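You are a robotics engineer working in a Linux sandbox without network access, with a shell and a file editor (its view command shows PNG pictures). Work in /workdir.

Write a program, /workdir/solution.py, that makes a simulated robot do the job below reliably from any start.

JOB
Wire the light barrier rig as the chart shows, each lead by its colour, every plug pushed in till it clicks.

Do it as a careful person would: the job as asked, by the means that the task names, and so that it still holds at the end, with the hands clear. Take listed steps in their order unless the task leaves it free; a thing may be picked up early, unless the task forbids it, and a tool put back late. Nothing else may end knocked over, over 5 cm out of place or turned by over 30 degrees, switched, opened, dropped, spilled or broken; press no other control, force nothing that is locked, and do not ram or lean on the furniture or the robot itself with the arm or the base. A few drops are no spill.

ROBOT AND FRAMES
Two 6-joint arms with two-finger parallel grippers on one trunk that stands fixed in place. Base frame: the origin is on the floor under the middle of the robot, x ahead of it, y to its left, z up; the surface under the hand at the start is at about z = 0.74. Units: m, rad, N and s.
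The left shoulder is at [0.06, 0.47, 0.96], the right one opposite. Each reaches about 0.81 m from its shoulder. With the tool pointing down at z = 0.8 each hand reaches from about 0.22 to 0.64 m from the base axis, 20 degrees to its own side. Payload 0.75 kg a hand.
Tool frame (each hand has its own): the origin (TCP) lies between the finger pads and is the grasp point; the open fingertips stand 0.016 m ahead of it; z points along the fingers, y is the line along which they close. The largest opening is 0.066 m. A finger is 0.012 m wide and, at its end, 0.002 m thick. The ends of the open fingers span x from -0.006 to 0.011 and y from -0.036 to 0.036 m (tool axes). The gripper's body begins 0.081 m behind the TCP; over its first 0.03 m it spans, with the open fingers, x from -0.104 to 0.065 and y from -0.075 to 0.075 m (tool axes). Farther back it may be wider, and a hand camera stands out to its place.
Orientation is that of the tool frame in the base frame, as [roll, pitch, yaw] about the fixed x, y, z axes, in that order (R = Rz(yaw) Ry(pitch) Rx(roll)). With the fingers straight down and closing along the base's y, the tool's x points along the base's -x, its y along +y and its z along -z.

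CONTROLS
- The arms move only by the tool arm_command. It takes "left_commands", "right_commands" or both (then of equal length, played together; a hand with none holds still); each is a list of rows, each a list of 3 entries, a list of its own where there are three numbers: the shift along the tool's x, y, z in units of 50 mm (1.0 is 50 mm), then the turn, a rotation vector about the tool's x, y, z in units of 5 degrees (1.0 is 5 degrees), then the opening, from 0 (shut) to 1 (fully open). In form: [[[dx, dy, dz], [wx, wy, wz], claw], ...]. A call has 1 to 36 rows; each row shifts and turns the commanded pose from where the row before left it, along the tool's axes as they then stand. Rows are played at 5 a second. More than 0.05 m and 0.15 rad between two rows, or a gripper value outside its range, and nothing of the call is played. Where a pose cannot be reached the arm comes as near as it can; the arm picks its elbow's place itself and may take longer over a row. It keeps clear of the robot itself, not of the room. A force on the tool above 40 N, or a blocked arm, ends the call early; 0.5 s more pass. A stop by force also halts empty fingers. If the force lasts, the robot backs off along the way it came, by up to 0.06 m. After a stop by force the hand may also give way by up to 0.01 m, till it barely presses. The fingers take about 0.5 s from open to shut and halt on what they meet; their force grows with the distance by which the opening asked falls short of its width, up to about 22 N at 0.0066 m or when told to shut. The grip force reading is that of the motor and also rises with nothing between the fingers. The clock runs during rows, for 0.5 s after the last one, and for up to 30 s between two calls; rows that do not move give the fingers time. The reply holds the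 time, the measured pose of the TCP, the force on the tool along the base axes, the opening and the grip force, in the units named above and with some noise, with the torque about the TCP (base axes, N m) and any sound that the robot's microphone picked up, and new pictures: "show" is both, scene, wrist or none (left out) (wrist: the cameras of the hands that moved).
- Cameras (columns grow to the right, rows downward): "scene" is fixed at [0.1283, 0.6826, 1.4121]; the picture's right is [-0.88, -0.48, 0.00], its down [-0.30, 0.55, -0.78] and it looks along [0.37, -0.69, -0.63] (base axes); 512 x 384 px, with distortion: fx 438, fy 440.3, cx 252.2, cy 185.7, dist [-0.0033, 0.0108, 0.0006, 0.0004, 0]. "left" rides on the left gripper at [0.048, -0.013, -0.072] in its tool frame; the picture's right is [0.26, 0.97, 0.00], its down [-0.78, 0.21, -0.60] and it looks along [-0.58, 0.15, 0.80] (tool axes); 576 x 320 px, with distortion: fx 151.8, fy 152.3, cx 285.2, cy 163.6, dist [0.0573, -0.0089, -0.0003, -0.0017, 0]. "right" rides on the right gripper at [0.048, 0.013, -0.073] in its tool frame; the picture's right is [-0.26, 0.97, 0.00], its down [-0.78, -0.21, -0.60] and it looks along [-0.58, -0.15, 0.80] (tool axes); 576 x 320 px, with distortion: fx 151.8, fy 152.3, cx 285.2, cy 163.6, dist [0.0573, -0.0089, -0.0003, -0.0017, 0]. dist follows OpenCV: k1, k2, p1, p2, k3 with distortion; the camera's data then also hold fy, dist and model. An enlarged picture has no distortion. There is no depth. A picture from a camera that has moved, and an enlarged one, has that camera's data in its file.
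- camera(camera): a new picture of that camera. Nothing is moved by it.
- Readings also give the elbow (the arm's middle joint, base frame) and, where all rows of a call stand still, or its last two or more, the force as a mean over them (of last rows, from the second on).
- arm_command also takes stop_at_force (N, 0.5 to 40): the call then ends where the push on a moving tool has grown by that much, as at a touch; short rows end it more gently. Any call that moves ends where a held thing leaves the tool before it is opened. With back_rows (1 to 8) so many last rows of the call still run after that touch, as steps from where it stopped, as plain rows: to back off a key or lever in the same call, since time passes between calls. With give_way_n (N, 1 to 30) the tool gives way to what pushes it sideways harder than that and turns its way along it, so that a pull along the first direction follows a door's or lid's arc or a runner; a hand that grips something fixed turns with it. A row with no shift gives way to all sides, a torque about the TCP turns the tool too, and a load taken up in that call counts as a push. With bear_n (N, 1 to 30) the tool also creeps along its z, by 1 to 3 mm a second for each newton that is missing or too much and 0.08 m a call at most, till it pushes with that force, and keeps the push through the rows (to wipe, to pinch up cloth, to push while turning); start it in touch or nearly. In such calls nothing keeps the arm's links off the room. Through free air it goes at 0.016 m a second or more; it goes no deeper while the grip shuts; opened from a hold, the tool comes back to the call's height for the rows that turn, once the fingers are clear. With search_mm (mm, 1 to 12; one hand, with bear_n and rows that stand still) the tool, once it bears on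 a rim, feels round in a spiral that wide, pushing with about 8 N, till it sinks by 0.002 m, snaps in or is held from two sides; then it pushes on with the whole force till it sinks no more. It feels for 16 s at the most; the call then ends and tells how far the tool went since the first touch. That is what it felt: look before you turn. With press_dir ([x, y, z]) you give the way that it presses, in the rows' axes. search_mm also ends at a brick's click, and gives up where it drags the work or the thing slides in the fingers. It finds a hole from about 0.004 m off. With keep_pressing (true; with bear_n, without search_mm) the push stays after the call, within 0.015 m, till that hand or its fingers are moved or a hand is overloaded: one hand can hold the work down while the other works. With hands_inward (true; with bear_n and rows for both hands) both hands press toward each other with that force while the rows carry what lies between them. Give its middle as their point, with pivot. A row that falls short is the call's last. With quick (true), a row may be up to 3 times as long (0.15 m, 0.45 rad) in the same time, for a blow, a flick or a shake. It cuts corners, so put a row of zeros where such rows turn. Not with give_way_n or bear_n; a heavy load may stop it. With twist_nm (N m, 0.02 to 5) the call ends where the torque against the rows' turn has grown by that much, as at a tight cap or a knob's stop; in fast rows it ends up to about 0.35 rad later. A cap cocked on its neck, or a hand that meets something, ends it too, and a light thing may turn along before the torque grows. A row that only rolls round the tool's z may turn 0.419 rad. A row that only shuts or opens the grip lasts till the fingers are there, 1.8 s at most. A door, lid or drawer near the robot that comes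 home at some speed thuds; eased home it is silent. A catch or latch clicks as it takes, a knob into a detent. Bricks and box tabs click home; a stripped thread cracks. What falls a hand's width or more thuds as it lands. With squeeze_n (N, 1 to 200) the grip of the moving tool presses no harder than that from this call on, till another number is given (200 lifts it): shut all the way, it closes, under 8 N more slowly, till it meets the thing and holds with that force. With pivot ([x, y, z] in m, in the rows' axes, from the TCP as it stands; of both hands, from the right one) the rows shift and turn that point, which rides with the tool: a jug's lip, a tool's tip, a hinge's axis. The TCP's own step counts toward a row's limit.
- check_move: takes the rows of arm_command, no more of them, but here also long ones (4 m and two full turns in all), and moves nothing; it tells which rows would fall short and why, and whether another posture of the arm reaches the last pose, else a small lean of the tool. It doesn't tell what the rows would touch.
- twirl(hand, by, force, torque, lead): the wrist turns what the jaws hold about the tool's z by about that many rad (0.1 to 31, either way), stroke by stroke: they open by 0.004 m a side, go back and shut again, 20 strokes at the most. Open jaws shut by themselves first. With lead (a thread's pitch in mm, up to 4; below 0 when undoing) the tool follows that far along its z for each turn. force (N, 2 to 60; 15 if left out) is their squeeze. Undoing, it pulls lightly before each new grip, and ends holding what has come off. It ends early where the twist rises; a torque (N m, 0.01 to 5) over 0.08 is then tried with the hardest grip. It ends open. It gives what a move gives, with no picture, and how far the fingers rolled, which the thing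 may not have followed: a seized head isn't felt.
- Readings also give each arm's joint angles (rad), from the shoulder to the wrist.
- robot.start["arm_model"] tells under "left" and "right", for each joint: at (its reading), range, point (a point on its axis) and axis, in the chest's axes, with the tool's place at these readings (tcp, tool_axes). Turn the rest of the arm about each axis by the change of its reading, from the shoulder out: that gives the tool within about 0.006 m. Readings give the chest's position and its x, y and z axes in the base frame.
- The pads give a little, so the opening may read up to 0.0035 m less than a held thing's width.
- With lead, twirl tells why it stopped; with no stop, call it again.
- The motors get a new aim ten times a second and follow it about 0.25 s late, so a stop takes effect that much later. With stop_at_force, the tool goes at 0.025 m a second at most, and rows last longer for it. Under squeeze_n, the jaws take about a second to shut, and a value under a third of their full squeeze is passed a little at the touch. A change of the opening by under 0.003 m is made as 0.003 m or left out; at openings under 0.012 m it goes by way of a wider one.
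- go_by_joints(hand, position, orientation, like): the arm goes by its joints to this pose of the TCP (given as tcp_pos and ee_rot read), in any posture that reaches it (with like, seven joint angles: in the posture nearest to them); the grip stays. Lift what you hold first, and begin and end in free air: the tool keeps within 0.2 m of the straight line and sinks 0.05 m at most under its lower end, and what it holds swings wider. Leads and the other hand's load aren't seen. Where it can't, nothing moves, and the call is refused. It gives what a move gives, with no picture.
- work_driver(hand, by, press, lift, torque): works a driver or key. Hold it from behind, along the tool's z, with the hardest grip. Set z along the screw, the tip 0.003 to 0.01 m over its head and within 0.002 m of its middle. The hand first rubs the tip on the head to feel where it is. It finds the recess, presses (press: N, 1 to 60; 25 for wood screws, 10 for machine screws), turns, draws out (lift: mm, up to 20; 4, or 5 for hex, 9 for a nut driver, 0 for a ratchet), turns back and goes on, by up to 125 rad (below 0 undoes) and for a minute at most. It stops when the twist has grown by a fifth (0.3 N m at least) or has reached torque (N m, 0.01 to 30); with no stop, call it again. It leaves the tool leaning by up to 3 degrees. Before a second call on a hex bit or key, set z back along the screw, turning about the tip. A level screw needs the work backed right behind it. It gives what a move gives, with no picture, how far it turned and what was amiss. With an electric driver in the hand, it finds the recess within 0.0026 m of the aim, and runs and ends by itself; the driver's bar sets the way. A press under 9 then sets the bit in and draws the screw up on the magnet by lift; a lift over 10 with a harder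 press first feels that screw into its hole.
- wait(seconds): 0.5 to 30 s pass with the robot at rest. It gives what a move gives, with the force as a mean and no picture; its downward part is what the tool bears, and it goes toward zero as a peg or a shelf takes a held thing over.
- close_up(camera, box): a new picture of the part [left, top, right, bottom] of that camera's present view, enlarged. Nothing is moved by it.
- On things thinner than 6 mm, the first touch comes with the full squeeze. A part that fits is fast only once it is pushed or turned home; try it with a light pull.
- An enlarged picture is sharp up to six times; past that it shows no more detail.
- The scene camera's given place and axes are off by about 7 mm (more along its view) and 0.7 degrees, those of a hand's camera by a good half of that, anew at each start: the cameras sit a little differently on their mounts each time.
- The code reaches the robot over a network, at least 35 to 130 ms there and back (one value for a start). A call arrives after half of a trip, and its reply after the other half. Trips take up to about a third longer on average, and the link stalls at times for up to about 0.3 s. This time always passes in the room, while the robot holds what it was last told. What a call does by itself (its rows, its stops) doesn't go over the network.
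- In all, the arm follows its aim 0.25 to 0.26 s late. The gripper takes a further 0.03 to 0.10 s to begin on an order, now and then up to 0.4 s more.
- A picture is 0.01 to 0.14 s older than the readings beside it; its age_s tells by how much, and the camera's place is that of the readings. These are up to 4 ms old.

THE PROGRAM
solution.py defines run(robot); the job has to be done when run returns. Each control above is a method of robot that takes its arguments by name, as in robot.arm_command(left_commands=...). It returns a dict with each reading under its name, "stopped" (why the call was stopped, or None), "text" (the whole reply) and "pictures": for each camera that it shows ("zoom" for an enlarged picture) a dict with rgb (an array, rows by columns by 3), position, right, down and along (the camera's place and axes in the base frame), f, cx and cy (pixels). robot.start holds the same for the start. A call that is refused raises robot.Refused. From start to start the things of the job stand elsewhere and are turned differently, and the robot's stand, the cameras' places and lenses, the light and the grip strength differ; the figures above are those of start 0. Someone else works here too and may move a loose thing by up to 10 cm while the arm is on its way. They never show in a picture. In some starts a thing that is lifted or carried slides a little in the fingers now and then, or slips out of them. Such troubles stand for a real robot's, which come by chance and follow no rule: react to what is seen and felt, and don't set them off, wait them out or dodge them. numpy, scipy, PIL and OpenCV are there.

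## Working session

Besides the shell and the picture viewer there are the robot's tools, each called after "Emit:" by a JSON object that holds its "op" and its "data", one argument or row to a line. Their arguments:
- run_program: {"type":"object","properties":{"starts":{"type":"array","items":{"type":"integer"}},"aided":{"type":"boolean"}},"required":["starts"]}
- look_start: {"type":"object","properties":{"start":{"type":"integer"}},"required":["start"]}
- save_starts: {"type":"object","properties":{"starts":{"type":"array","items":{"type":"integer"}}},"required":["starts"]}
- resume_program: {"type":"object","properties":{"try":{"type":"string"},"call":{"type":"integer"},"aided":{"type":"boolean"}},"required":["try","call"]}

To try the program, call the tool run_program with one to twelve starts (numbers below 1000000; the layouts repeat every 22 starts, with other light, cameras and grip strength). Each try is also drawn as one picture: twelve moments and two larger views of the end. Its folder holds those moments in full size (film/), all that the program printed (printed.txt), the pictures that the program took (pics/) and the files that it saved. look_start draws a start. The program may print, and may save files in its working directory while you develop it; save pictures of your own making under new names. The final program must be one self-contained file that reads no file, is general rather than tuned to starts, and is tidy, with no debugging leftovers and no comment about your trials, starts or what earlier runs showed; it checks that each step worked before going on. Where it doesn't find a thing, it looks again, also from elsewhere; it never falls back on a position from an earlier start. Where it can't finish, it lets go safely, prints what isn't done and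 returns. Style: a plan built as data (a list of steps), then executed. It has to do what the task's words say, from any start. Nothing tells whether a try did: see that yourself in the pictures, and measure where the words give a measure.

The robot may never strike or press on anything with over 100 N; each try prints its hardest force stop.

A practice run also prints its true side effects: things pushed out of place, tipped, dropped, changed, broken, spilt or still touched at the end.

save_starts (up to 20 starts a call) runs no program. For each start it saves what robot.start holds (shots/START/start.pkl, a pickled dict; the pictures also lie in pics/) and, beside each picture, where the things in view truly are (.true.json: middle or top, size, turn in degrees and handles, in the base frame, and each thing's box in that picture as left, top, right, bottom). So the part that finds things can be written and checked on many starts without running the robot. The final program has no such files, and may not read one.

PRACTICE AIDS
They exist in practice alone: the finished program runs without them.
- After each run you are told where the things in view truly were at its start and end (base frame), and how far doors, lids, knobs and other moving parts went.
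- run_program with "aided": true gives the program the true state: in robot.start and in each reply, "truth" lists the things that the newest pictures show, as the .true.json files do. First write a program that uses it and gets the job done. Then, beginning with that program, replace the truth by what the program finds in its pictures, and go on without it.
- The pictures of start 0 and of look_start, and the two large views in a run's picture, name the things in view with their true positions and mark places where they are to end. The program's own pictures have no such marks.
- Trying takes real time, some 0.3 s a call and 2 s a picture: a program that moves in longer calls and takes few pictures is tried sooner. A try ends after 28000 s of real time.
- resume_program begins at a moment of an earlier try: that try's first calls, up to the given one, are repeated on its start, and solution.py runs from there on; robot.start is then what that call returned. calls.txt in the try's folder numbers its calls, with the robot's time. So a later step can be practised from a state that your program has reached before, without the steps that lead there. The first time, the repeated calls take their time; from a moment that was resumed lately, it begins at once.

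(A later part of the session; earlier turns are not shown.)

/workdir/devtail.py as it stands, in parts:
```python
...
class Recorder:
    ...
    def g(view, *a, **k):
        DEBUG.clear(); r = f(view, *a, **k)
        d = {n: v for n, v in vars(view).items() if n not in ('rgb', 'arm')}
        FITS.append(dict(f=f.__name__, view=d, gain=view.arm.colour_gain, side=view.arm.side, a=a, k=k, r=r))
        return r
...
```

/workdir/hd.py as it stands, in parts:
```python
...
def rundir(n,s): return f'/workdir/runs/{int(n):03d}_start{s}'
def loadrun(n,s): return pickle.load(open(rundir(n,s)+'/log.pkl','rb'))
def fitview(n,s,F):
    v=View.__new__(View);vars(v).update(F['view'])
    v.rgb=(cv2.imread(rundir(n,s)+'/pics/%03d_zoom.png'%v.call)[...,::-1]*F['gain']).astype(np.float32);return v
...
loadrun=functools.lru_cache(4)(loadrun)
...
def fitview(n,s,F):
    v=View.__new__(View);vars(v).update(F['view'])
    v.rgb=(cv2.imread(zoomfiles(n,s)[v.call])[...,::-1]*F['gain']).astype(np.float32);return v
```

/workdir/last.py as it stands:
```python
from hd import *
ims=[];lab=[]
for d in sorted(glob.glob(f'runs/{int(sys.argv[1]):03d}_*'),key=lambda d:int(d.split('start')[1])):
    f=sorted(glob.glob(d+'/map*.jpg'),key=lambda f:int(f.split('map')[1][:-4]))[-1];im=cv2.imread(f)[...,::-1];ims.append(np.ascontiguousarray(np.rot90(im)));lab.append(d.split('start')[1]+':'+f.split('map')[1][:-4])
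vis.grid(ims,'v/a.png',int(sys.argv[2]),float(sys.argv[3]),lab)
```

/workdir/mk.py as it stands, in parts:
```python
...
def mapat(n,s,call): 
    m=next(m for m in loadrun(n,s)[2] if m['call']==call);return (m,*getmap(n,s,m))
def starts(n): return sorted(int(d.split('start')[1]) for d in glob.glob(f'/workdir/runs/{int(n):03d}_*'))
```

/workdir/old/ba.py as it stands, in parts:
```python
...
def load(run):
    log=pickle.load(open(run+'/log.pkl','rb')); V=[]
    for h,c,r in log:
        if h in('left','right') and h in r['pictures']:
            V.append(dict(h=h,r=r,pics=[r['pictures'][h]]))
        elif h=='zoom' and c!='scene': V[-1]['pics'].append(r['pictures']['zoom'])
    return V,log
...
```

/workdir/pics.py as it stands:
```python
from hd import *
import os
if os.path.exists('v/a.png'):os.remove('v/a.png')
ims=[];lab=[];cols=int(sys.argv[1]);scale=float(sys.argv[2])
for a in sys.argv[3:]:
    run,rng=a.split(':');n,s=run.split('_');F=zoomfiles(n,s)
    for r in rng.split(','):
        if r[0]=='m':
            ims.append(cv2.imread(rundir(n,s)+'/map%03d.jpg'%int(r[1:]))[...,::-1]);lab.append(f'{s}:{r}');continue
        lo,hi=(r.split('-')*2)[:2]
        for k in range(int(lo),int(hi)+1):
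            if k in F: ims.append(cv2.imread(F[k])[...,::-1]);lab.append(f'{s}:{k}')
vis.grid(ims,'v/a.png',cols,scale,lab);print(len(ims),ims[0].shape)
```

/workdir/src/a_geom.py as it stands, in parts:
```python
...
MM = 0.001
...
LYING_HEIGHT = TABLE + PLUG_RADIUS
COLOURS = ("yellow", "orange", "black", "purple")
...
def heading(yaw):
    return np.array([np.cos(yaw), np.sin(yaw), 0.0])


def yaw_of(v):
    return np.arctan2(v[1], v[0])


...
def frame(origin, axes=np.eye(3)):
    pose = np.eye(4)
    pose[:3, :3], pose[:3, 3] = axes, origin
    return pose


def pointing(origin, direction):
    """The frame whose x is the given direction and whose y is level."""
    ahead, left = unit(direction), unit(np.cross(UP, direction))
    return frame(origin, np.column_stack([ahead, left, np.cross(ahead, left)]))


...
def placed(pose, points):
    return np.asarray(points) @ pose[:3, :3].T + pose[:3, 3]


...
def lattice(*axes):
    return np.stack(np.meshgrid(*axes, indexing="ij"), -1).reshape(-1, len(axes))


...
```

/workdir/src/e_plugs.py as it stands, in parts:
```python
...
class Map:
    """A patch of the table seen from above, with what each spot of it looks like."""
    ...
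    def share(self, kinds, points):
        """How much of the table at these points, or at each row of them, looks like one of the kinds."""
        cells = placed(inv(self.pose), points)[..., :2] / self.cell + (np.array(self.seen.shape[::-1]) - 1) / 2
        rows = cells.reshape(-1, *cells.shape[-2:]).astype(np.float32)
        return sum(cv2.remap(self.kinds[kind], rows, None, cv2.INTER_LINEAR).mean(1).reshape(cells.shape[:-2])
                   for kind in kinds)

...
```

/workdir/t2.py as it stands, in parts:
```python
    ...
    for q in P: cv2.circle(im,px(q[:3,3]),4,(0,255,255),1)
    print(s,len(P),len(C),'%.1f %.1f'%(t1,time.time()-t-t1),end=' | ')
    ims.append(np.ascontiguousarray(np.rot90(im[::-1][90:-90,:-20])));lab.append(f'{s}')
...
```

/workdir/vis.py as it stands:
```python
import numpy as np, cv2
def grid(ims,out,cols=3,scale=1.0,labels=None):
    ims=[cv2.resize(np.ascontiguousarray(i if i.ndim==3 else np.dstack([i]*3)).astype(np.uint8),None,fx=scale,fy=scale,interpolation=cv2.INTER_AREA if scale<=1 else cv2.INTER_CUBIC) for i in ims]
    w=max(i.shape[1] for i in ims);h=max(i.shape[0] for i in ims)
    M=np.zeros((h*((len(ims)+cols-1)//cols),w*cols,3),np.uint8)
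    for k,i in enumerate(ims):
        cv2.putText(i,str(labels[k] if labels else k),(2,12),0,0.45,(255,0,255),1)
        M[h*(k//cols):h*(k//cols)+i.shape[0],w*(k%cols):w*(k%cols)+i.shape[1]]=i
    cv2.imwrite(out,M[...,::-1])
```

View /workdir/start0/pics/000_scene.png

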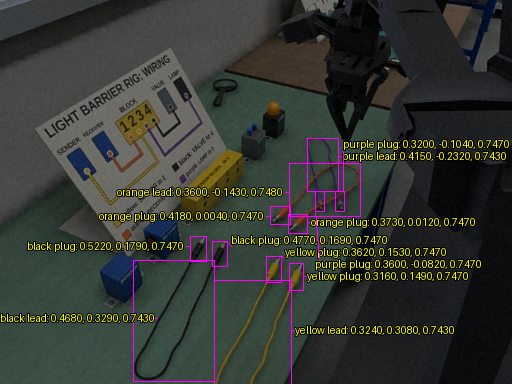

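```bash
cd /workdir && python brief.py 24; cat mk.py hd.py | head -80; python last.py 24 4 0.6
```

```text
== 024_start0  3y+
0y l: m125 L31 DRAW <snap>
4p r: m167 R28 c0.18 !fingers_did_not_close_[176]
4p r: m188 R31 DRAW <snap> 7p+
6b r: m268 L31 lay(350,-90,-50) m292 R31 <snap>
5b r: m333 L31 lay(365,30,25) m357 R40 c0.17 <snap>
1o l: m396 R31 lay(395,75,50) m419 m429 R40 lay(410,45,25) m453 m463 L25 DRAW <snap>
2o l: m503 m513 TUG 55 0.12 R0 PULL [268 -62] [405 -96] m534 R46 DRAW lay(410,45,0) m559 L28 <snap> SEATED 8 END [609 t=674] real 910 cpu 69
== 024_start1  3y+
0y l: m125 L31 DRAW <snap>
4p r: m166 R31 <40N> ![191] lay(440,-30,0) EMPTY 4 4p+
7p r: m248 R40 c0.13 <snap>
6b r: m288 m298 L40 DRAW lay(380,-75,-50) m322 R31 <snap>
5b r: m362 L37 lay(395,-45,0) m386 R40 <snap>
1o l: m425 R22 c0.33 lay(365,60,50) <40N> ![434] lay(395,30,25) 1o+
2o l: m489 TUG 64 0.00 L0 PULL [295  -6] [344 164] m510 L31/20/-8/0 <snap> EMPTY 4
4p r: m568 L31 c0.13 lay(350,30,0) m593 R31 <snap> SEATED 8 END [645 t=695] real 994 cpu 67
== 024_start10 
3y l: m87 L16/20/-35/0 c0.11 lay(410,30,-25) <LOST> ![96] 3y+
0y l: m148 TUG 30 0.00 L0/0/8/0 PULL [268 196] [444 239] m169 L40 c0.13 DRAW <snap> 4p+ 7p+
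6b r: m289 L31 lay(350,-45,-50) m313 m323 R31/20/8/0 <snap> 5b+
1o l: m400 R25 lay(395,90,50) m423 m433 L28 <LOST> ![442] 1o+
2o l: m493 TUG 70 0.00 R0 c0.21 PULL [434 -42] [314  97] m515 L28 <snap> SEATED 8 END [568 t=642] real 831 cpu 64
== 024_start14 
3y l: m87 L16/20/-35/0 c0.12 lay(380,60,-25) m110 L28 <snap> 0y+
4p r: m188 R25/20/26/0 lay(380,-30,25) m212 R31 <snap>
7p r: m250 R72/20/8/0 lay(365,15,50) m273 R28 <snap>
6b r: m313 L31 lay(350,-30,-25) m337 m347 R31 <snap>
5b r: m387 L31 lay(350,-15,25) mat0.96 m411 R31 <snap>
1o l: m451 R19 c0.30 lay(350,75,50) <40N> ![460]
1o l: m472 R16 c0.20 lay(365,45,25) m495 L28 <snap>
2o l: m535 R37/0/-8/0 lay(335,-15,-50) m559 L28 <snap> EMPTY 5
5b r: m618 m628 TUG 32 0.30 R0 PULL [ 258 -135] [ 362 -305] m650 m660 TUG 1 0.55 !no_hand_get_black_lead[660]
5b r: m669 m679 TUG 1 0.55 !no_hand_get_black_lead[679]
5b r: m688 m698 TUG 1 0.55 !no_hand_get_black_lead[698] EMPTY 5 SEATED 7 END [719 t=794] real 1144 cpu 86
== 024_start19 
3y l: m83 L31/20/-26/0 lay(380,75,-25) m106 L25 c0.05 <snap>
0y l: m146 L72 DRAW lay(410,120,-25) m170 L31 <snap>
4p r: m210 m220 R72/20/35/0 lay(380,-75,25) m243 R31 <snap>
7p r: m282 R46/20/17/0 c0.14 lay(410,-45,50) m305 R25 c0.12 <OUT OF REACH> !right_hand_fell_short[327] lay(410,-240,0) EMPTY 7 7p+
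6b r: m388 L31 lay(395,-75,-25) mat0.92 m412 !lead_not_where_seen[417]
6b r: m426 R31 c0.32 !does_not_sit_right_in_[436] lay(395,-120,0) mat0.93 6b+
5b r: m490 R31 MISS MISS MISS !socket_does_not_show[534] lay(395,-60,0) mat0.92 EMPTY 5
5b r: m551 R25 c0.17 !socket_does_not_show[562] lay(395,30,50) mat0.96
5b r: m579 R34 !socket_does_not_show[590] lay(410,-90,0) mat0.92 <LOST>
1o l: m604 L31/20/8/0 c0.06 <snap>
2o l: m646 L40 c0.23 <snap> EMPTY 5 5b+ SEATED 8 END [750 t=858] real 1210 cpu 79
== 024_start20  3y+
0y l: m126 L25 c0.07 <snap>
4p l: m164 R31/20/17/0 lay(395,75,25) m190 L28 <snap>
7p r: m229 TUG 70 0.00 R0/20/-26/0 PULL [ 279 -143] [ 300 -269] m253 R40/20/8/0 c0.22 <snap>
6b r: m291 L31 lay(410,-90,-50) m315 R31 <snap>
5b r: m354 !fingers_have_no_room_t[357]
5b r: m366 m376 TUG 70 0.00 R0 !fingers_did_not_close_[384]
5b r: m396 R84 c0.25 DRAW <40N> ![405] lay(425,-75,0)
1o l: m420 m430 R46/20/35/0 c0.21 lay(395,45,-25) m455 L31 <snap>
2o l: m496 R16 lay(425,30,0) m520 L31 <snap> EMPTY 4 EMPTY 5
4p l: m580 R46/20/-8/0 c0.06 DRAW lay(395,75,25) m604 L31 <snap> 5b+ SEATED 8 END [696 t=761] real 1068 cpu 77
== 024_start21 
3y l: m84 L31/20/-26/0 lay(380,75,-25) m107 L28 <snap>
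0y l: m148 L72 c0.10 lay(335,30,-50) m171 L28 <snap>
4p l: m213 R31 lay(365,90,50) m237 L31 <snap>
7p r: m277 R31 DRAW <snap>
6b r: m319 m329 L34 lay(365,-90,-50) <pop> m352 m362 !black_lead_does_not_sh[362]
6b r: m371 m381 !black_lead_does_not_sh[381]
6b r: m390 m400 !black_lead_does_not_sh[400]
5b r: m409 m419 !black_lead_does_not_sh[419]
5b r: m428 m438 !black_lead_does_not_sh[438]
5b r: m447 m457 !black_lead_does_not_sh[457]
1o l: m466 R34 DRAW lay(395,105,50) m491 L31/20/-8/0 <snap>
2o l: m533 R16/20/17/0 lay(410,60,0) m557 L25 <snap> HANGS 0 JAM EMPTY 3 EMPTY 5 EMPTY 6
3y l: m633 R31 lay(410,-60,-50) m656 L31 <snap> 6b+
5b r: m747 m757 TUG 70 0.00 L0/20/8/0 PULL [389  62] [292 -81] m778 R37 <snap> SEATED 8 END [831 t=869] real 1216 cpu 102
== 024_start3 
3y l: m86 L22/20/-26/0 lay(380,90,-25) m109 L31 <snap>
0y l: m147 L78 DRAW lay(395,-15,-25) mat0.95 m171 L31 <snap>
4p r: m212 R78/20/17/0 lay(335,45,50) m236 R31 <snap>
7p r: m274 R16 lay(350,30,25) m297 R31 c0.16 !fingers_did_not_close_[305] 7p+
6b r: m356 L31 lay(380,0,-25) m380 m390 R31 <snap>
5b r: m429 TUG 70 0.00 L0 PULL [309  41] [315 216] m451 L31 lay(335,30,50) m474 R31 <snap>
1o l: m514 R72 DRAW lay(380,15,0) m539 L31 <snap>
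2o l: m579 m589 !fingers_have_no_room_t[591]
2o l: m600 TUG 70 0.00 R0 PULL [337 -69] [294  77] m621 TUG 26 0.00 L0 PULL [294  59] [353 218] m643 L25/20/8/0 <snap> HANGS 6 JAM SEATED 8 END [710 t=771] real 987 cpu 81
== 024_start5 
3y l: m85 L31 c0.13 <snap>
0y l: m123 L31 DRAW <snap> 4p+ 7p+
6b r: m242 L31 lay(395,-60,-50) m266 R31 <snap>
5b r: m306 L25/20/-17/0 lay(395,0,25) m330 R16 lay(425,0,50) <40N> ![340] lay(410,-30,25) <40N>
5b r: <pop, pop> m354 R28 DRAW <snap>
1o l: m393 R16 lay(395,90,50) <40N> ![402] lay(410,60,25) <40N>
1o l: m416 R25 c0.19 lay(410,90,50) m439 L31 <snap>
2o l: m479 R25 lay(440,-30,-25) <pop> m503 L25 c0.14 !fingers_did_not_close_[512] 2o+ EMPTY 0 EMPTY 3 EMPTY 4 HANGS 7 JAM 3y+
0y l: m637 L34 MISS <snap> 4p+ SEATED 8 END [737 t=800] real 1070 cpu 74
== 024_start6  3y+
0y l: m124 R31/20/26/0 DRAW lay(410,-15,-25) m149 L31 <snap> 4p+
7p r: m229 R31 DRAW <snap>
6b r: m269 L31 lay(395,-60,-50) m293 R31 <snap>
5b r: m333 L31 lay(365,30,50) m357 R31 <snap>
1o l: m395 R16/20/-17/0 c0.11 lay(395,75,50) m418 L31 <snap>
2o l: m459 R31 lay(395,45,0) m483 L31 <snap> HANGS 0 JAM HANGS 6 JAM SEATED 8 END [570 t=617] real 809 cpu 56
== 024_start7  3y+ 0y+ 4p+ 7p+
6b r: m246 L31 lay(395,-60,-50) m270 R31 <snap>
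5b r: m310 L37 lay(425,15,25) m334 L31 lay(440,-15,0) m357 R31/20/8/0 <40N> ![383] <pop> lay(350,-75,0) EMPTY 5 5b+
1o l: m440 R31 lay(410,60,25) m463 L31 <snap>
2o l: m503 R37/20/35/0 c0.19 lay(410,90,-25) <LOST> ![513]
2o l: m525 R16 lay(335,-30,-50) <BLOCKED> ![534] lay(350,-60,-50)
2o l: m549 L31 <LOST> ![559] HANGS 0 JAM EMPTY 2 EMPTY 6
6b r: m607 R31 !socket_does_not_show[618] lay(425,-150,0)
6b r: m633 R31 !socket_does_not_show[644] lay(470,-120,0)
6b r: m659 R31 !socket_does_not_show[670] lay(440,-180,0) 2o+ EMPTY 6 SEATED 7 END [734 t=838] real 1122 cpu 77
== 024_start8  3y+
0y l: m126 TUG 70 0.00 L0 PULL [463 149] [334 141] m147 L31 <snap> 4p+
7p r: m227 L72/20/-8/0 c0.28 DRAW lay(395,-30,25) m253 R31 <snap>
6b r: m293 L31 lay(410,-60,-25) m317 R31 <snap> 5b+
1o l: m396 R31 lay(395,105,50) m420 L31 <snap>
2o l: m461 R31/20/17/0 lay(350,45,-25) m485 L31 DRAW <snap> SEATED 8 END [536 t=564] real 765 cpu 55
from hd import *
import hd
class J(Job):
    def __init__(s,m):
        s.rig=Rig.__new__(Rig);s.rig.pose=m['rig'];s.seated=m['seated'];s.wiring=tuple('yellow orange orange yellow purple black black purple'.split())
def getmap(n,s,m):
    V=[fitview(n,s,v) for v in m['views']]
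    return J(m),(Map(V,frame([0.39,0,LYING_HEIGHT]),.56,1.1,2*MM) if m['pose'] is None else Map(V,m['pose'],.14,.14,MM)),V
def mapat(n,s,call): 
    m=next(m for m in loadrun(n,s)[2] if m['call']==call);return (m,*getmap(n,s,m))
def starts(n): return sorted(int(d.split('start')[1]) for d in glob.glob(f'/workdir/runs/{int(n):03d}_*'))
import pickle,glob,sys,time,copy
from vis import *
import vis
np.set_printoptions(suppress=True,linewidth=200,precision=3)
for _f in sorted(glob.glob('/workdir/src/*.py')): exec(compile(open(_f).read(),_f,'exec'))
class Fake:
    def __init__(s,start): s.start=start
def load010(s):
    log=pickle.load(open(f'/workdir/runs/010_start{s}/log.pkl','rb'));rb=Fake(log[0][2]);arms={h:Arm(rb,h) for h in('left','right')};V={}
    for i,(h,c,r) in enumerate(log[1:],1):
        if h=='zoom': V[i]=View(r['pictures']['zoom'],arms[c])
        else:
            arms[h].reply=r
            if r['pictures']: V[i]=View(r['pictures'][h],arms[h])
    return arms,V,log
S010=[23,25,26,28,29,30,35,19,20,21,31,32]
def rundir(n,s): return f'/workdir/runs/{int(n):03d}_start{s}'
def loadrun(n,s): return pickle.load(open(rundir(n,s)+'/log.pkl','rb'))
def fitview(n,s,F):
    v=View.__new__(View);vars(v).update(F['view'])
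    v.rgb=(cv2.imread(rundir(n,s)+'/pics/%03d_zoom.png'%v.call)[...,::-1]*F['gain']).astype(np.float32);return v
def dots(v,P,im=None,c=(255,0,0)):
    im=np.clip(v.rgb,0,255).astype(np.uint8).copy() if im is None else im
    for p in v.project(P): cv2.circle(im,tuple(int(x) for x in np.round(p*16)),16,c,-1,cv2.LINE_AA,4)
    return im
import functools
loadrun=functools.lru_cache(4)(loadrun)
@functools.lru_cache(64)
def zoomfiles(n,s):
    F=sorted(glob.glob(rundir(n,s)+'/pics/*_zoom.png'),key=lambda f:int(f.split('/')[-1].split('_')[0]))
    return dict(zip([i for i,l in enumerate(loadrun(n,s)[0]) if l[0]=='close_up'],F))
def fitview(n,s,F):
    v=View.__new__(View);vars(v).update(F['view'])
    v.rgb=(cv2.imread(zoomfiles(n,s)[v.call])[...,::-1]*F['gain']).astype(np.float32);return v
```

View /workdir/v/a.png

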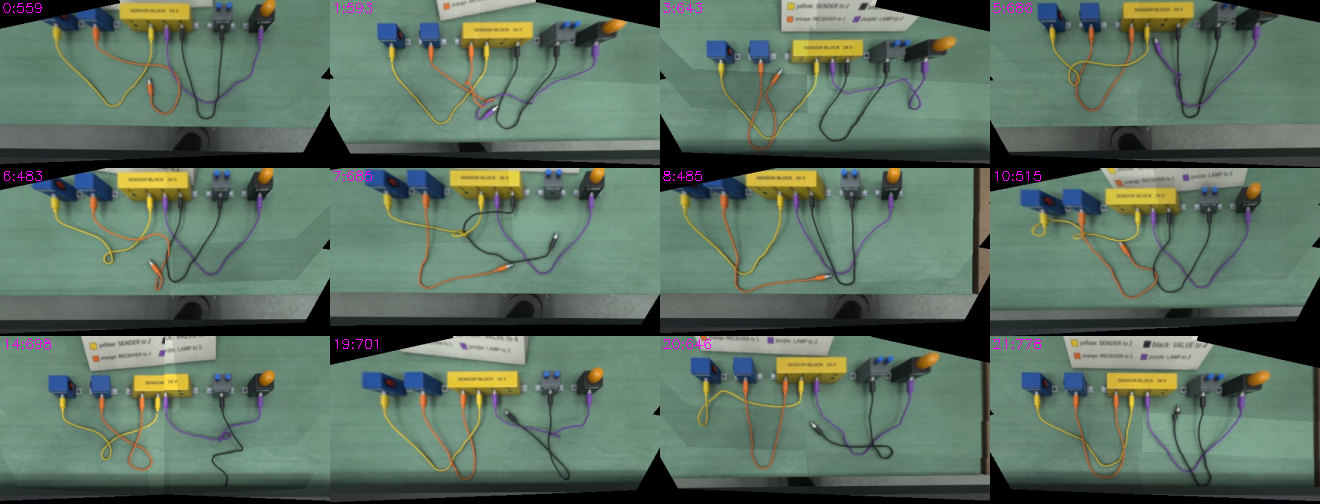

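```bash
cd /workdir && cat > t9.py <<'EOF'
from mk import *
import os
R=[]
for n in (20,21,22,23,24,25,26):
  for s in starts(n):
    f=rundir(n,s)+'/out.txt'
    if not os.path.exists(f) or not os.path.exists(rundir(n,s)+'/log.pkl'): continue
    lines=open(f).read().splitlines();D=loadrun(n,s)
    if len(D)<3: continue
    L,F,M=D;looks=[];g=None
    for i,l in enumerate(lines):
        w=l.split()
        if not w: continue
        if w[0]=='grip': g=[float(x) for x in re.findall(r'\[(.*?)\]',l)[0].split()]+[float(w[-1])]
        if w[0]=='look': looks.append(int(w[-2][1:]))
        if w[0]=='opening' and g[0]>0 and 'SETBACK' not in lines[i+1]:
            ev=''
            for k in lines[i+1:]:
                if k.split()[:1] in(['survey'],['ring']): break
                for key,t in(('limit','40N'),('left the tool','LOST'),('blocked','BLK'),('pop','pop'),('sit right','sit'),('DRAW','d')):
                    if key in k and t not in ev and (key in('sit right','DRAW') or '!!' in k): ev+=t+' '
            c=looks[-2]
            try:
                m,j,T,V=mapat(n,s,c)
                plug=next(x['r'] for x in F if x['view']['call']==c)
                ms=[x for x in M if x['pose'] is None and x['call']<c][-1]
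            except StopIteration: continue
            VS=[fitview(n,s,v) for v in ms['views']]
            mid=plug@frame([-.04,0,0]);mid=pointing([*mid[:2,3],LYING_HEIGHT],heading(yaw_of(mid[:3,0])))
            P=Map(V,plug@frame([-.04,0,0]),.16,.08,MM);S=Map(VS,mid,.16,.08,2*MM)
            R.append(dict(n=n,s=s,c=c,g=g,ev=ev,plug=plug,colour=m['colour'],seated=m['seated'],rig=m['rig'],P=vars(P),S=vars(S)))
pickle.dump(R,open('picks.pkl','wb'));print(len(R))
EOF
time python t9.py
```

```text
Traceback (most recent call last):
  File "/workdir/t9.py", line 22, in <module>
    c=looks[-2]
      ~~~~~^^^^
IndexError: list index out of range

real	0m0.761s
user	0m0.650s
sys	0m0.098s
```

```bash
cd /workdir && for n in 020 021 022 023; do f=$(ls -d runs/${n}_* | head -1); echo $f; grep -m1 -A12 SOCKET $f/out.txt | cut -c1-170; done
```

```text
runs/020_start0
SOCKET 0 yellow left 20.0 0.0 [78 t=66]
 survey left yellow [134.  133.7 -51.9] [[364.0, 152.0, -83], [318.0, 148.0, -83]] [87 t=74]
  grip left cost 0.36 [40. 20.  0.  0.] clutter 0.05
  hover [ -2.3  -0.9  -0.5   3.3   0.4 -39.7] sup 0.97 like 1.45 truth [-2.  -0.5 -0.1] [89 t=80]
  grip left cost 0.46 [31. 20.  0.  0.] clutter 0.00
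  low   [-0.   0.8  0.6  5.5  0.5  0.4] sup 0.94 like 1.48 truth [-1.2 -0.6 -0.9]
   down 11 [ 1.4 -1.  10.6]   down 4 [-0.3 -0.8  3. ]   down 0 [0.8 0.8 0. ]
  opening 13.6 21.9
  front 0.10
DRAW
  held [-0.3  0.2  0.  -0.1  0.1] sup 0.97 like 1.48 truth [-2.4  1.6  0.4] [98 t=92]
  ring [ 0.8  0.2 -0.2] score 0.84 unexpl 0.05 blur 0.7
     at -15.0 [-14.9   0.    0.7] [-0.1  0.2 -0.1] [-11.    2.6   2.5]
runs/021_start19
runs/022_start0
SOCKET 5 black right 20.0 8.0 [78 t=68]
 survey left black [121.1 119.1 -74.6] [[478.0, 168.0, -75], [522.0, 178.0, -75]] [87 t=75]
  grip left cost 1.82 [72. 20.  0.  0.] clutter 0.00
  hover [ -0.4  -6.3  -2.7 -14.6  -3.9 -71.4] sup 0.95 like 1.39 truth [-7.1 -0.9  2.8] [89 t=81]
  grip left cost 1.47 [31. 20.  0.  0.] clutter 0.00
  low   [-0.5  1.3  1.2  5.6  1.1  1.5] sup 0.91 like 1.46 truth [-5.7 -0.6  1.4]
   down 11 [ 0.4  1.8 10.9]   down 4 [-0.2  2.6  4.4]   down 0 [0.1 0.6 1.3]
  opening 14.2 21.9
  front 0.0
  lay [335. -45.] -50 mat 0.98 [95 t=86]
 survey left black [130.4 128.  -75. ] [[318.0, -20.0, -83], [484.0, 154.0, -8]] [110 t=104]
  grip right cost 0.32 [25. 20.  0.  0.] clutter 0.05
  hover [ -0.7  -0.2  -2.7 -40.4  -5.3  13.1] sup 0.97 like 1.49 truth [-3.   1.9  4.7] [113 t=114]
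runs/023_start0
SOCKET 6 black right 20.0 0.0 [78 t=67]
 survey left black [121.8 117.2 -75. ] [[476.0, 170.0, -75], [522.0, 178.0, -75]] [87 t=75]
  grip left cost 1.01 [34. 20.  0.  0.] clutter 0.01
  hover [ -0.9  -5.6  -2.2  -3.3  -0.9 -71.5] sup 0.91 like 1.35 truth [-4.2  0.   1.9] [89 t=81]
  grip left cost 1.50 [25. 20.  0.  0.] clutter 0.00
  low   [-0.5  0.7  1.2  2.7  0.5  2.2] sup 0.91 like 1.38 truth [-3.4  0.5  0.5]
   down 11 [ 0.4 -0.6 10.8]   down 4 [-0.5 -0.9  2.4]   down 0 [1.3 1.5 0.7]
  opening 14.2 21.6
  front 0.0
HOIST [412.6  80. ] [95 t=87]
  lay [335. -45.] -50 mat 0.99 [101 t=98]
 survey left black [128.8 126.8 -74.7] [[394.0, 181.0, 23], [309.0, -21.0, -45]] [116 t=114]
  grip right cost 0.18 [25. 20.  0.  0.] clutter 0.03
```

```bash
cd /workdir && python - <<'EOF'
s=open('t9.py').read()
s=s.replace("if w[0]=='look': looks.append(int(w[-2][1:]))","if w[0]=='look': looks.append(int(w[-2][1:]))\n        if w[0]=='hover': looks+=[int(w[-2][1:]),0]")
s=s.replace("and 'SETBACK' not in lines[i+1]","and i+1<len(lines) and 'SETBACK' not in lines[i+1]")
open('t9.py','w').write(s)
EOF
time python t9.py
cat > t10.py <<'EOF'
from mk import *
R=pickle.load(open('picks.pkl','rb'))
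def M(d): m=Map.__new__(Map);vars(m).update(d);return m
out=[]
for r in R:
    P,S=M(r['P']),M(r['S']);b=r['g'][0];oth=[c for c in COLOURS if c!=r['colour']]
    def prof(T):
        rows=lattice(-np.arange(10,100),[-2,0,2],[0]).reshape(-1,3,3)*MM
        return T.share(oth,placed(r['plug'],rows))
    p,q=prof(P),prof(S);x=np.arange(10,100)
    seen=P.seen[40,:]; 
    r['p'],r['q']=p[(x>b-6)&(x<85)].sum(),q[(x>b-6)&(x<85)].sum()
    out.append(r)
out.sort(key=lambda r:-max(r['p'],r['q']))
for i,r in enumerate(out):
    if i<45 or r['ev'].replace('d ',''): print(i,r['n'],r['s'],r['c'],r['colour'][0],len(r['seated']),r['g'],'%.1f %.1f'%(r['p'],r['q']),r['ev'])
sel=[r for r in out if r['ev'].replace('d ','')]
vis.grid([np.clip(r['P']['image'],0,255).astype(np.uint8) for r in sel],'v/a.png',6,1.4,['%d_%d:%d %d %s'%(r['n'],r['s'],r['c'],r['g'][0],r['ev']) for r in sel])
EOF
python t10.py
```

```text
701
0 24 21 331 b 4 [34.0, 20.0, 0.0, 0.0, 0.0] 17.6 17.4 pop 
1 26 3 597 o 6 [28.0, 20.0, 0.0, 0.0, 0.29] 2.9 14.1 
2 24 20 255 p 3 [40.0, 20.0, 8.0, 0.0, 0.22] 13.3 8.0 
3 20 2 410 b 6 [16.0, 20.0, 0.0, 0.0, 0.11] 7.5 13.1 
4 20 7 377 b 6 [22.0, 20.0, 0.0, 0.0, 0.0] 11.9 12.6 LOST 
5 24 1 427 o 6 [22.0, 20.0, 0.0, 0.0, 0.33] 10.9 11.6 40N pop 
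6 20 7 398 b 6 [37.0, 20.0, 0.0, 0.0, 0.0] 11.3 11.1 
7 24 0 432 o 6 [40.0, 20.0, 0.0, 0.0, 0.0] 10.7 4.5 
8 26 0 596 o 6 [16.0, 20.0, 0.0, 0.0, 0.04] 5.2 10.3 40N 
9 24 5 309 b 5 [25.0, 20.0, -17.0, 0.0, 0.0] 7.0 10.3 
10 24 5 395 o 6 [16.0, 20.0, 0.0, 0.0, 0.01] 6.0 9.9 40N 
11 24 14 474 o 6 [16.0, 20.0, 0.0, 0.0, 0.2] 9.9 0.0 
12 24 6 336 b 5 [31.0, 20.0, 0.0, 0.0, 0.0] 7.1 9.4 
13 22 6 277 o 3 [25.0, 20.0, 0.0, 0.0, 0.01] 9.2 0.6 
14 22 20 507 y 4 [16.0, 20.0, 0.0, 0.0, 0.02] 8.8 5.5 d LOST 
15 20 0 369 b 6 [16.0, 0.0, 0.0, 0.0, 0.0] 8.7 7.7 
16 20 5 346 o 5 [37.0, 20.0, 0.0, 0.0, 0.14] 3.5 8.4 d 
17 22 1 371 p 6 [31.0, 20.0, 0.0, 0.0, 0.5] 7.4 8.2 
18 20 3 364 o 4 [34.0, 20.0, 0.0, 0.0, 0.0] 4.8 8.1 
19 24 5 418 o 6 [25.0, 20.0, 0.0, 0.0, 0.19] 7.3 7.7 
20 24 5 333 b 5 [16.0, 20.0, 0.0, 0.0, 0.02] 7.6 7.3 40N pop 
21 24 7 506 o 7 [37.0, 20.0, 35.0, 0.0, 0.19] 7.4 2.4 LOST 
22 20 0 307 o 5 [72.0, 20.0, 0.0, 0.0, 0.38] 7.4 1.3 d 
23 20 2 353 b 6 [22.0, 20.0, 0.0, 0.0, 0.0] 6.2 7.4 d BLK 
24 26 21 484 y 5 [25.0, 20.0, 0.0, 0.0, 0.13] 7.3 5.6 sit 
25 24 14 390 b 5 [31.0, 20.0, 0.0, 0.0, 0.0] 0.0 6.9 
26 20 20 608 y 5 [72.0, 20.0, 0.0, 0.0, 0.29] 0.3 6.8 d LOST 
27 20 8 381 o 5 [34.0, 20.0, 0.0, 0.0, 0.01] 1.8 6.7 d 
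28 26 5 571 o 7 [16.0, 20.0, 0.0, 0.0, 0.12] 6.5 5.8 
29 24 7 336 b 5 [31.0, 20.0, 0.0, 0.0, 0.0] 2.8 6.4 
30 20 7 302 o 5 [46.0, 20.0, -8.0, 0.0, 0.47] 6.3 3.5 d 40N pop 
31 22 6 457 y 5 [46.0, 20.0, 0.0, 0.0, 0.17] 6.3 4.9 d 
32 24 1 169 p 2 [31.0, 20.0, 0.0, 0.0, 0.0] 1.0 6.2 
33 26 7 297 b 3 [16.0, 20.0, 0.0, 0.0, 0.1] 0.0 6.2 
34 22 6 520 p 6 [34.0, 20.0, 8.0, 0.0, 0.43] 6.1 5.0 d 
35 24 7 527 o 7 [16.0, 20.0, 0.0, 0.0, 0.0] 6.1 2.1 BLK pop 
36 23 19 475 p 4 [34.0, 20.0, 0.0, 0.0, 0.1] 5.7 1.2 40N 
37 23 0 159 b 1 [19.0, 20.0, 0.0, 0.0, 0.0] 1.8 5.7 
38 22 21 282 o 2 [25.0, 20.0, -8.0, 0.0, 0.04] 1.3 5.6 
39 24 10 171 y 1 [40.0, 20.0, 0.0, 0.0, 0.13] 5.4 4.8 d 
40 23 19 549 p 4 [34.0, 20.0, 0.0, 0.0, 0.15] 5.3 3.8 sit 
41 22 19 416 p 5 [25.0, 20.0, 17.0, 0.0, 0.07] 5.1 4.3 
42 22 10 238 o 2 [16.0, 20.0, -8.0, 0.0, 0.02] 5.0 0.8 
43 22 6 213 o 2 [28.0, 20.0, 0.0, 0.0, 0.2] 4.9 1.2 
44 22 10 413 y 4 [40.0, 20.0, 0.0, 0.0, 0.65] 4.9 3.5 sit 
47 26 14 589 o 7 [31.0, 20.0, -8.0, 0.0, 0.0] 4.6 2.4 LOST 
54 20 1 327 o 5 [31.0, 20.0, 0.0, 0.0, 0.0] 0.0 4.1 BLK 
59 26 5 594 o 7 [34.0, 20.0, 0.0, 0.0, 0.24] 1.2 3.9 40N pop 
64 24 20 398 b 5 [84.0, 20.0, 0.0, 0.0, 0.25] 3.7 0.0 d 40N pop 
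68 24 19 428 b 4 [31.0, 20.0, 0.0, 0.0, 0.32] 0.0 3.4 sit 
71 24 14 453 o 6 [19.0, 20.0, 0.0, 0.0, 0.3] 3.0 1.5 40N pop 
73 26 3 571 o 6 [84.0, 20.0, -8.0, 0.0, 0.03] 0.1 2.9 BLK pop 
82 20 20 424 b 5 [28.0, 20.0, 0.0, 0.0, 0.0] 0.0 2.8 40N BLK pop 
86 22 10 348 o 3 [16.0, 20.0, 0.0, 0.0, 0.44] 0.2 2.6 d 40N pop 
99 22 6 588 p 7 [72.0, 20.0, 0.0, 0.0, 0.52] 1.2 2.2 d 40N pop 
105 20 1 161 p 2 [34.0, 20.0, 0.0, 0.0, 0.0] 2.1 1.9 LOST 
122 26 13 204 p 0 [31.0, 20.0, 0.0, 0.0, 0.0] 1.4 1.7 40N 
123 26 0 537 o 6 [22.0, 20.0, 0.0, 0.0, 0.22] 0.0 1.7 40N 
147 26 13 169 p 0 [31.0, 20.0, 0.0, 0.0, 0.0] 1.4 0.0 40N 
195 24 7 552 o 7 [31.0, 20.0, 0.0, 0.0, 0.0] 0.0 1.1 LOST 
271 20 6 265 o 4 [28.0, 20.0, -8.0, 0.0, 0.01] 0.0 0.6 LOST 
273 24 5 482 o 7 [25.0, 20.0, 0.0, 0.0, 0.0] 0.0 0.6 pop 
276 22 20 387 o 3 [16.0, 20.0, 0.0, 0.0, 0.22] 0.2 0.6 pop 
318 26 13 672 o 5 [25.0, 20.0, 0.0, 0.0, 0.11] 0.3 0.4 sit 
325 26 13 239 p 0 [31.0, 20.0, -8.0, 0.0, 0.0] 0.2 0.4 LOST 
363 23 19 453 p 4 [84.0, 20.0, 8.0, 0.0, 0.24] 0.3 0.0 d LOST 
373 22 6 376 y 4 [34.0, 20.0, 0.0, 0.0, 0.12] 0.0 0.3 LOST 
385 24 10 435 o 6 [28.0, 20.0, 0.0, 0.0, 0.01] 0.1 0.2 LOST 
416 23 19 512 p 4 [40.0, 20.0, 0.0, 0.0, 0.07] 0.1 0.1 40N 
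442 24 10 89 y 0 [16.0, 20.0, -35.0, 0.0, 0.11] 0.0 0.0 LOST 
446 22 7 390 y 4 [72.0, 20.0, 0.0, 0.0, 0.0] 0.0 0.0 LOST 
500 20 19 664 b 3 [22.0, 20.0, 0.0, 0.0, 0.0] 0.0 0.0 LOST 
639 24 19 581 b 5 [34.0, 20.0, 0.0, 0.0, 0.0] 0.0 0.0 LOST 
658 26 1 820 b 7 [40.0, 20.0, 0.0, 0.0, 0.18] 0.0 0.0 d sit 
real	1m32.709s
user	1m13.658s
sys	0m5.259s
```

View /workdir/v/a.png

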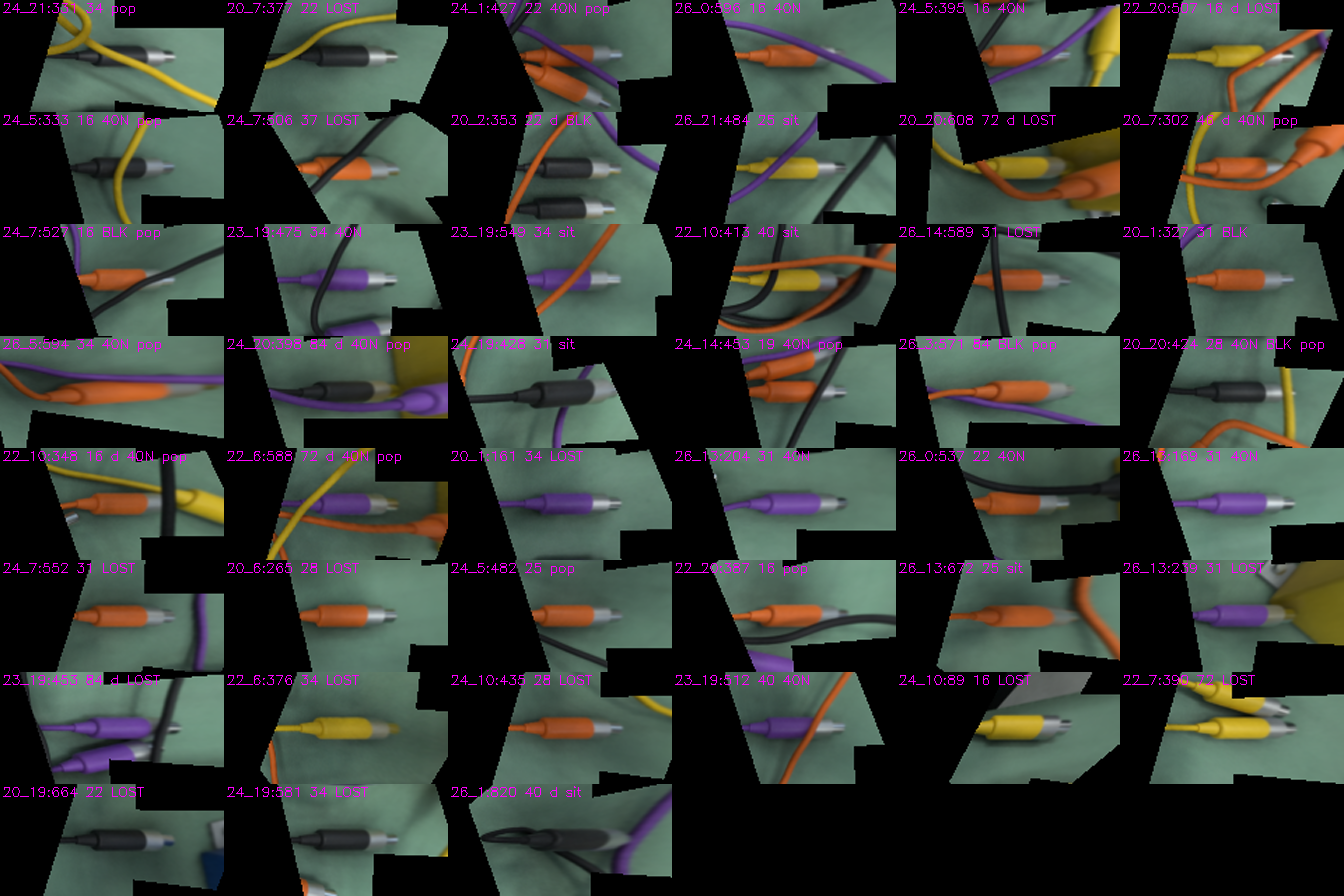

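```bash
cd /workdir && cat > t10.py <<'EOF'
from mk import *
R=pickle.load(open('picks.pkl','rb'))
def M(d): m=Map.__new__(Map);vars(m).update(d);return m
for r in R:
    P,S=M(r['P']),M(r['S']);b=r['g'][0];oth=[c for c in COLOURS if c!=r['colour']]
    def area(T,x0,x1,w):
        pts=lattice(np.arange(x0,x1),np.arange(-w,w+1),[0])*MM
        for c in oth: T.kinds[c]=cv2.morphologyEx(T.kinds[c],cv2.MORPH_OPEN,np.ones((int(round(3.4*MM/T.cell)),)*2))
        return T.share(oth,placed(r['plug'],pts))*len(pts)
    r['p'],r['q']=area(P,-85,5,12),area(S,-85,5,12)
R.sort(key=lambda r:-max(r['p'],r['q']))
bad=lambda r:any(k in r['ev'] for k in('40N','BLK','pop','sit'))
for t in (300,200,150,100,70,50,30,20,10,0):
    a=[r for r in R if max(r['p'],r['q'])>=t];print(t,len(a),sum(map(bad,a)),'survey only',sum(r['q']>=t for r in R),sum(bad(r) for r in R if r['q']>=t))
sel=[r for r in R if 15<max(r['p'],r['q'])<110][:60]
ims=[np.vstack([np.clip(r['P']['image'],0,255).astype(np.uint8)[12:-12],cv2.resize(np.clip(r['S']['image'],0,255).astype(np.uint8),(160,80))[12:-12]]) for r in sel]
vis.grid(ims,'v/a.png',9,0.95,['%d %d %s'%(r['p'],r['q'],r['ev']) for r in sel])
EOF
python t10.py; for n in 22 23 24 25 26; do python brief.py $n | grep -o 'TUG[^m]*m[0-9]* .\{0,40\}' ; done | cut -c1-150
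```

```text
300 26 8 survey only 22 7
200 59 13 survey only 43 9
150 95 19 survey only 73 12
100 145 24 survey only 120 21
70 182 25 survey only 156 23
50 207 25 survey only 186 23
30 236 26 survey only 221 25
20 262 26 survey only 251 25
10 314 26 survey only 302 25
0 701 29 survey only 701 29
TUG 55 0.12 R0 PULL [268 -62] [405 -96] m534 R46 DRAW lay(410,45,0) m559 L28 <snap> S
TUG 64 0.00 L0 PULL [295  -6] [344 164] m510 L31/20/-8/0 <snap> EMPTY 4
TUG 30 0.00 L0/0/8/0 PULL [268 196] [444 239] m169 L40 c0.13 DRAW <snap> 4p+ 7p+
TUG 70 0.00 R0 c0.21 PULL [434 -42] [314  97] m515 L28 <snap> SEATED 8 END [568 t=642] real
TUG 32 0.30 R0 PULL [ 258 -135] [ 362 -305] m650 m660 TUG 1 0.55 !no_hand_get_black_lead[
TUG 70 0.00 R0/20/-26/0 PULL [ 279 -143] [ 300 -269] m253 R40/20/8/0 c0.22 <snap>
TUG 70 0.00 L0/20/8/0 PULL [389  62] [292 -81] m778 R37 <snap> SEATED 8 END [831 t=869] real
TUG 70 0.00 L0 PULL [309  41] [315 216] m451 L31 lay(335,30,50) m474 R31 <snap>
TUG 70 0.00 R0 PULL [337 -69] [294  77] m621 TUG 26 0.00 L0 PULL [294  59] [353 218] 
TUG 70 0.00 L0 PULL [463 149] [334 141] m147 L31 <snap> 4p+
TUG 70 0.00 R0 PULL [359 -50] [273 -99] <pop> m318 R31 <snap> 3y+ 0y+
TUG 70 0.00 R0 PULL [ 471 -184] [ 313 -200] <pop> m671 R31 <snap> EMPTY 6
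TUG 36 0.00 R0 PULL [456 -89] [ 375 -143] m762 m772 TUG 11 0.47 R0/0/-8/0 !fingers_did_
TUG 68 0.00 R0 PULL [426 -32] [ 334 -141] m307 R31 <snap>
TUG 70 0.00 R0 PULL [ 342 -184] [356 -14] m688 R16 lay(395,0,-25) m711 L25 <snap> HANGS
TUG 25 0.00 R0 PULL [ 325 -510] [296 115] m546 L31 DRAW <snap>
TUG 32 0.30 L0/20/-8/0 PULL [206  89] [407 318] m683 m693 TUG 34 0.29 L0 !fingers_did_not_clo
TUG 70 0.00 L0 PULL [357 119] [314 -56] m740 L37 <snap> HANGS 3 JAM SEATED 8 END [813
TUG 35 0.28 L0 PULL [231 -36] [446 180] m526 m536 TUG 38 0.26 L0/20/8/0 !fingers_did_
TUG 38 0.26 L0 PULL [291  30] [445 138] m670 m680 TUG 37 0.26 L0 !fingers_did_not_clo
TUG 38 0.26 L0/20/8/0 c0.15 PULL [215  61] [407  80] m767 m777 TUG 38 0.26 R0/30/-8/0 !fingers_did
TUG 30 0.00 R0 PULL [ 325 -563] [358  94] m462 R25 DRAW lay(365,90,25) m486 L31 <snap>
```

View /workdir/v/a.png

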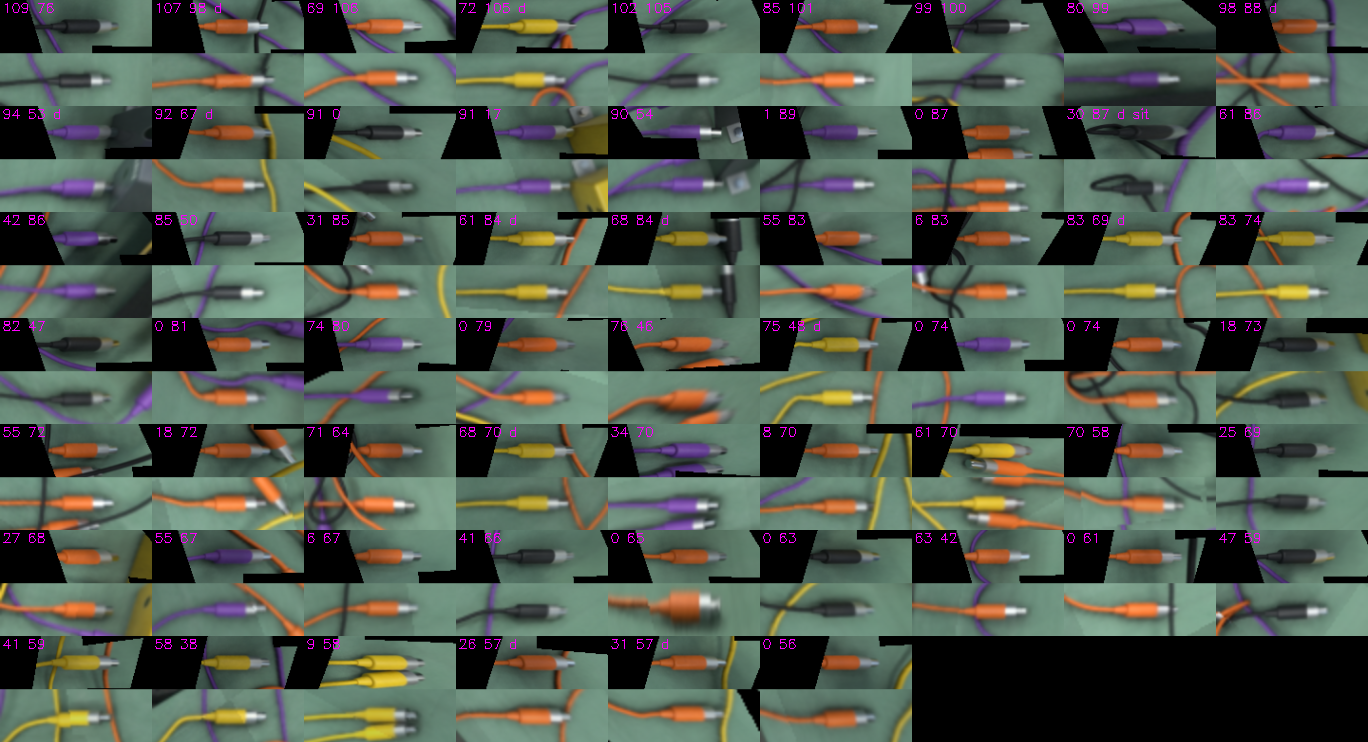

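```bash
cd /workdir && grep -A9 -m4 'TUG 3' runs/026_start21/out.txt | cut -c1-200; python pics.py 4 0.55 26_21:536-546,680-705
```

```text
TUG 32 0.30
  grip left cost 1.24 [ 0. 20. -8.  0.] clutter 0.02
  look [ 0.3 -1.   0.   0.   0.   0. ] truth [-209.4   18.4   29.5] [664 t=723]
  grip left cost 1.03 [ 0. 20. -8.  0.] clutter 0.00
  look [0. 0. 0. 0. 0. 0.] truth [-209.4   18.4   29.5] [666 t=724]
   down 12 [-4.2  1.4 10.4]   down 4 [-1.4  2.9  4.5]   down 0 [-0.5  0.6  0.6]
  opening 1.8 33.2
PULL [206  89] [407 318]
 survey left orange [-38.3] [] [683 t=746]
 survey right orange [-38.3] [] [693 t=756]
TUG 34 0.29
  grip left cost 1.17 [ 0. 20.  0.  0.] clutter 0.02
  look [-0.8 -9.   0.   0.   0.   0. ] truth [-212.2   54.3   28.5] [696 t=767]
  grip left cost 0.94 [ 0. 20.  0.  0.] clutter 0.00
  look [0. 0. 0. 0. 0. 0.] truth [-212.2   54.3   28.5] [698 t=769]
   down 12 [-4.9 -0.8 11.5]   down 4 [-1.8 -0.4  3.4]   down 0 [ 0.7 -0.1  0.1]
  opening 0.0 31.9
  SETBACK the fingers did not close on the lead alone [702 t=772]
SOCKET 1 orange left 20.0 0.0 [705 t=775]
 survey left orange [-35.9] [] [714 t=785]
--
TUG 34 0.29
  grip left cost 1.16 [ 0. 20.  0.  0.] clutter 0.00
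  look [   1.5  -16.9    0.     0.     0.  -261.8] truth [-196.4   26.2   28.5] [727 t=806]
  grip left cost 0.94 [ 0. 20.  0.  0.] clutter 0.00
  look [0.3 2.  0.  0.  0.  0. ] truth [-196.4   28.2   28.5] [729 t=807]
   down 12 [-6.1  1.1 11.8]   down 4 [-2.4  0.4  3.5]   down 0 [-1.1  0.   0.2]
  opening 0.0 29.1
  SETBACK the fingers did not close on the lead alone [733 t=811]
SOCKET 1 orange left 20.0 0.0 [736 t=814]
 survey left orange [-39.9] [] [745 t=824]
--
TUG 34 0.29
  grip left cost 1.35 [ 0. 20.  0.  0.] clutter 0.01
  look [-2.1 -7.7  0.   0.   0.   0. ] truth [-174.    11.3   28.5] [758 t=846]
  grip left cost 0.94 [ 0. 20.  0.  0.] clutter 0.00
  look [0. 0. 0. 0. 0. 0.] truth [-174.    11.3   28.5] [760 t=847]
   down 12 [-4.7 -0.7 11.2]   down 4 [-0.9  0.3  3.8]   down 0 [-0.6 -0.1  0.1]
  opening 0.0 29.5
  SETBACK the fingers did not close on the lead alone [764 t=851]
Could not plug the orange lead into RECEIVER: the fingers did not close on the lead alone
  inspect 0 [12.7 -0.4 -1.6] [769 t=861]
14 (320, 576, 3)
```

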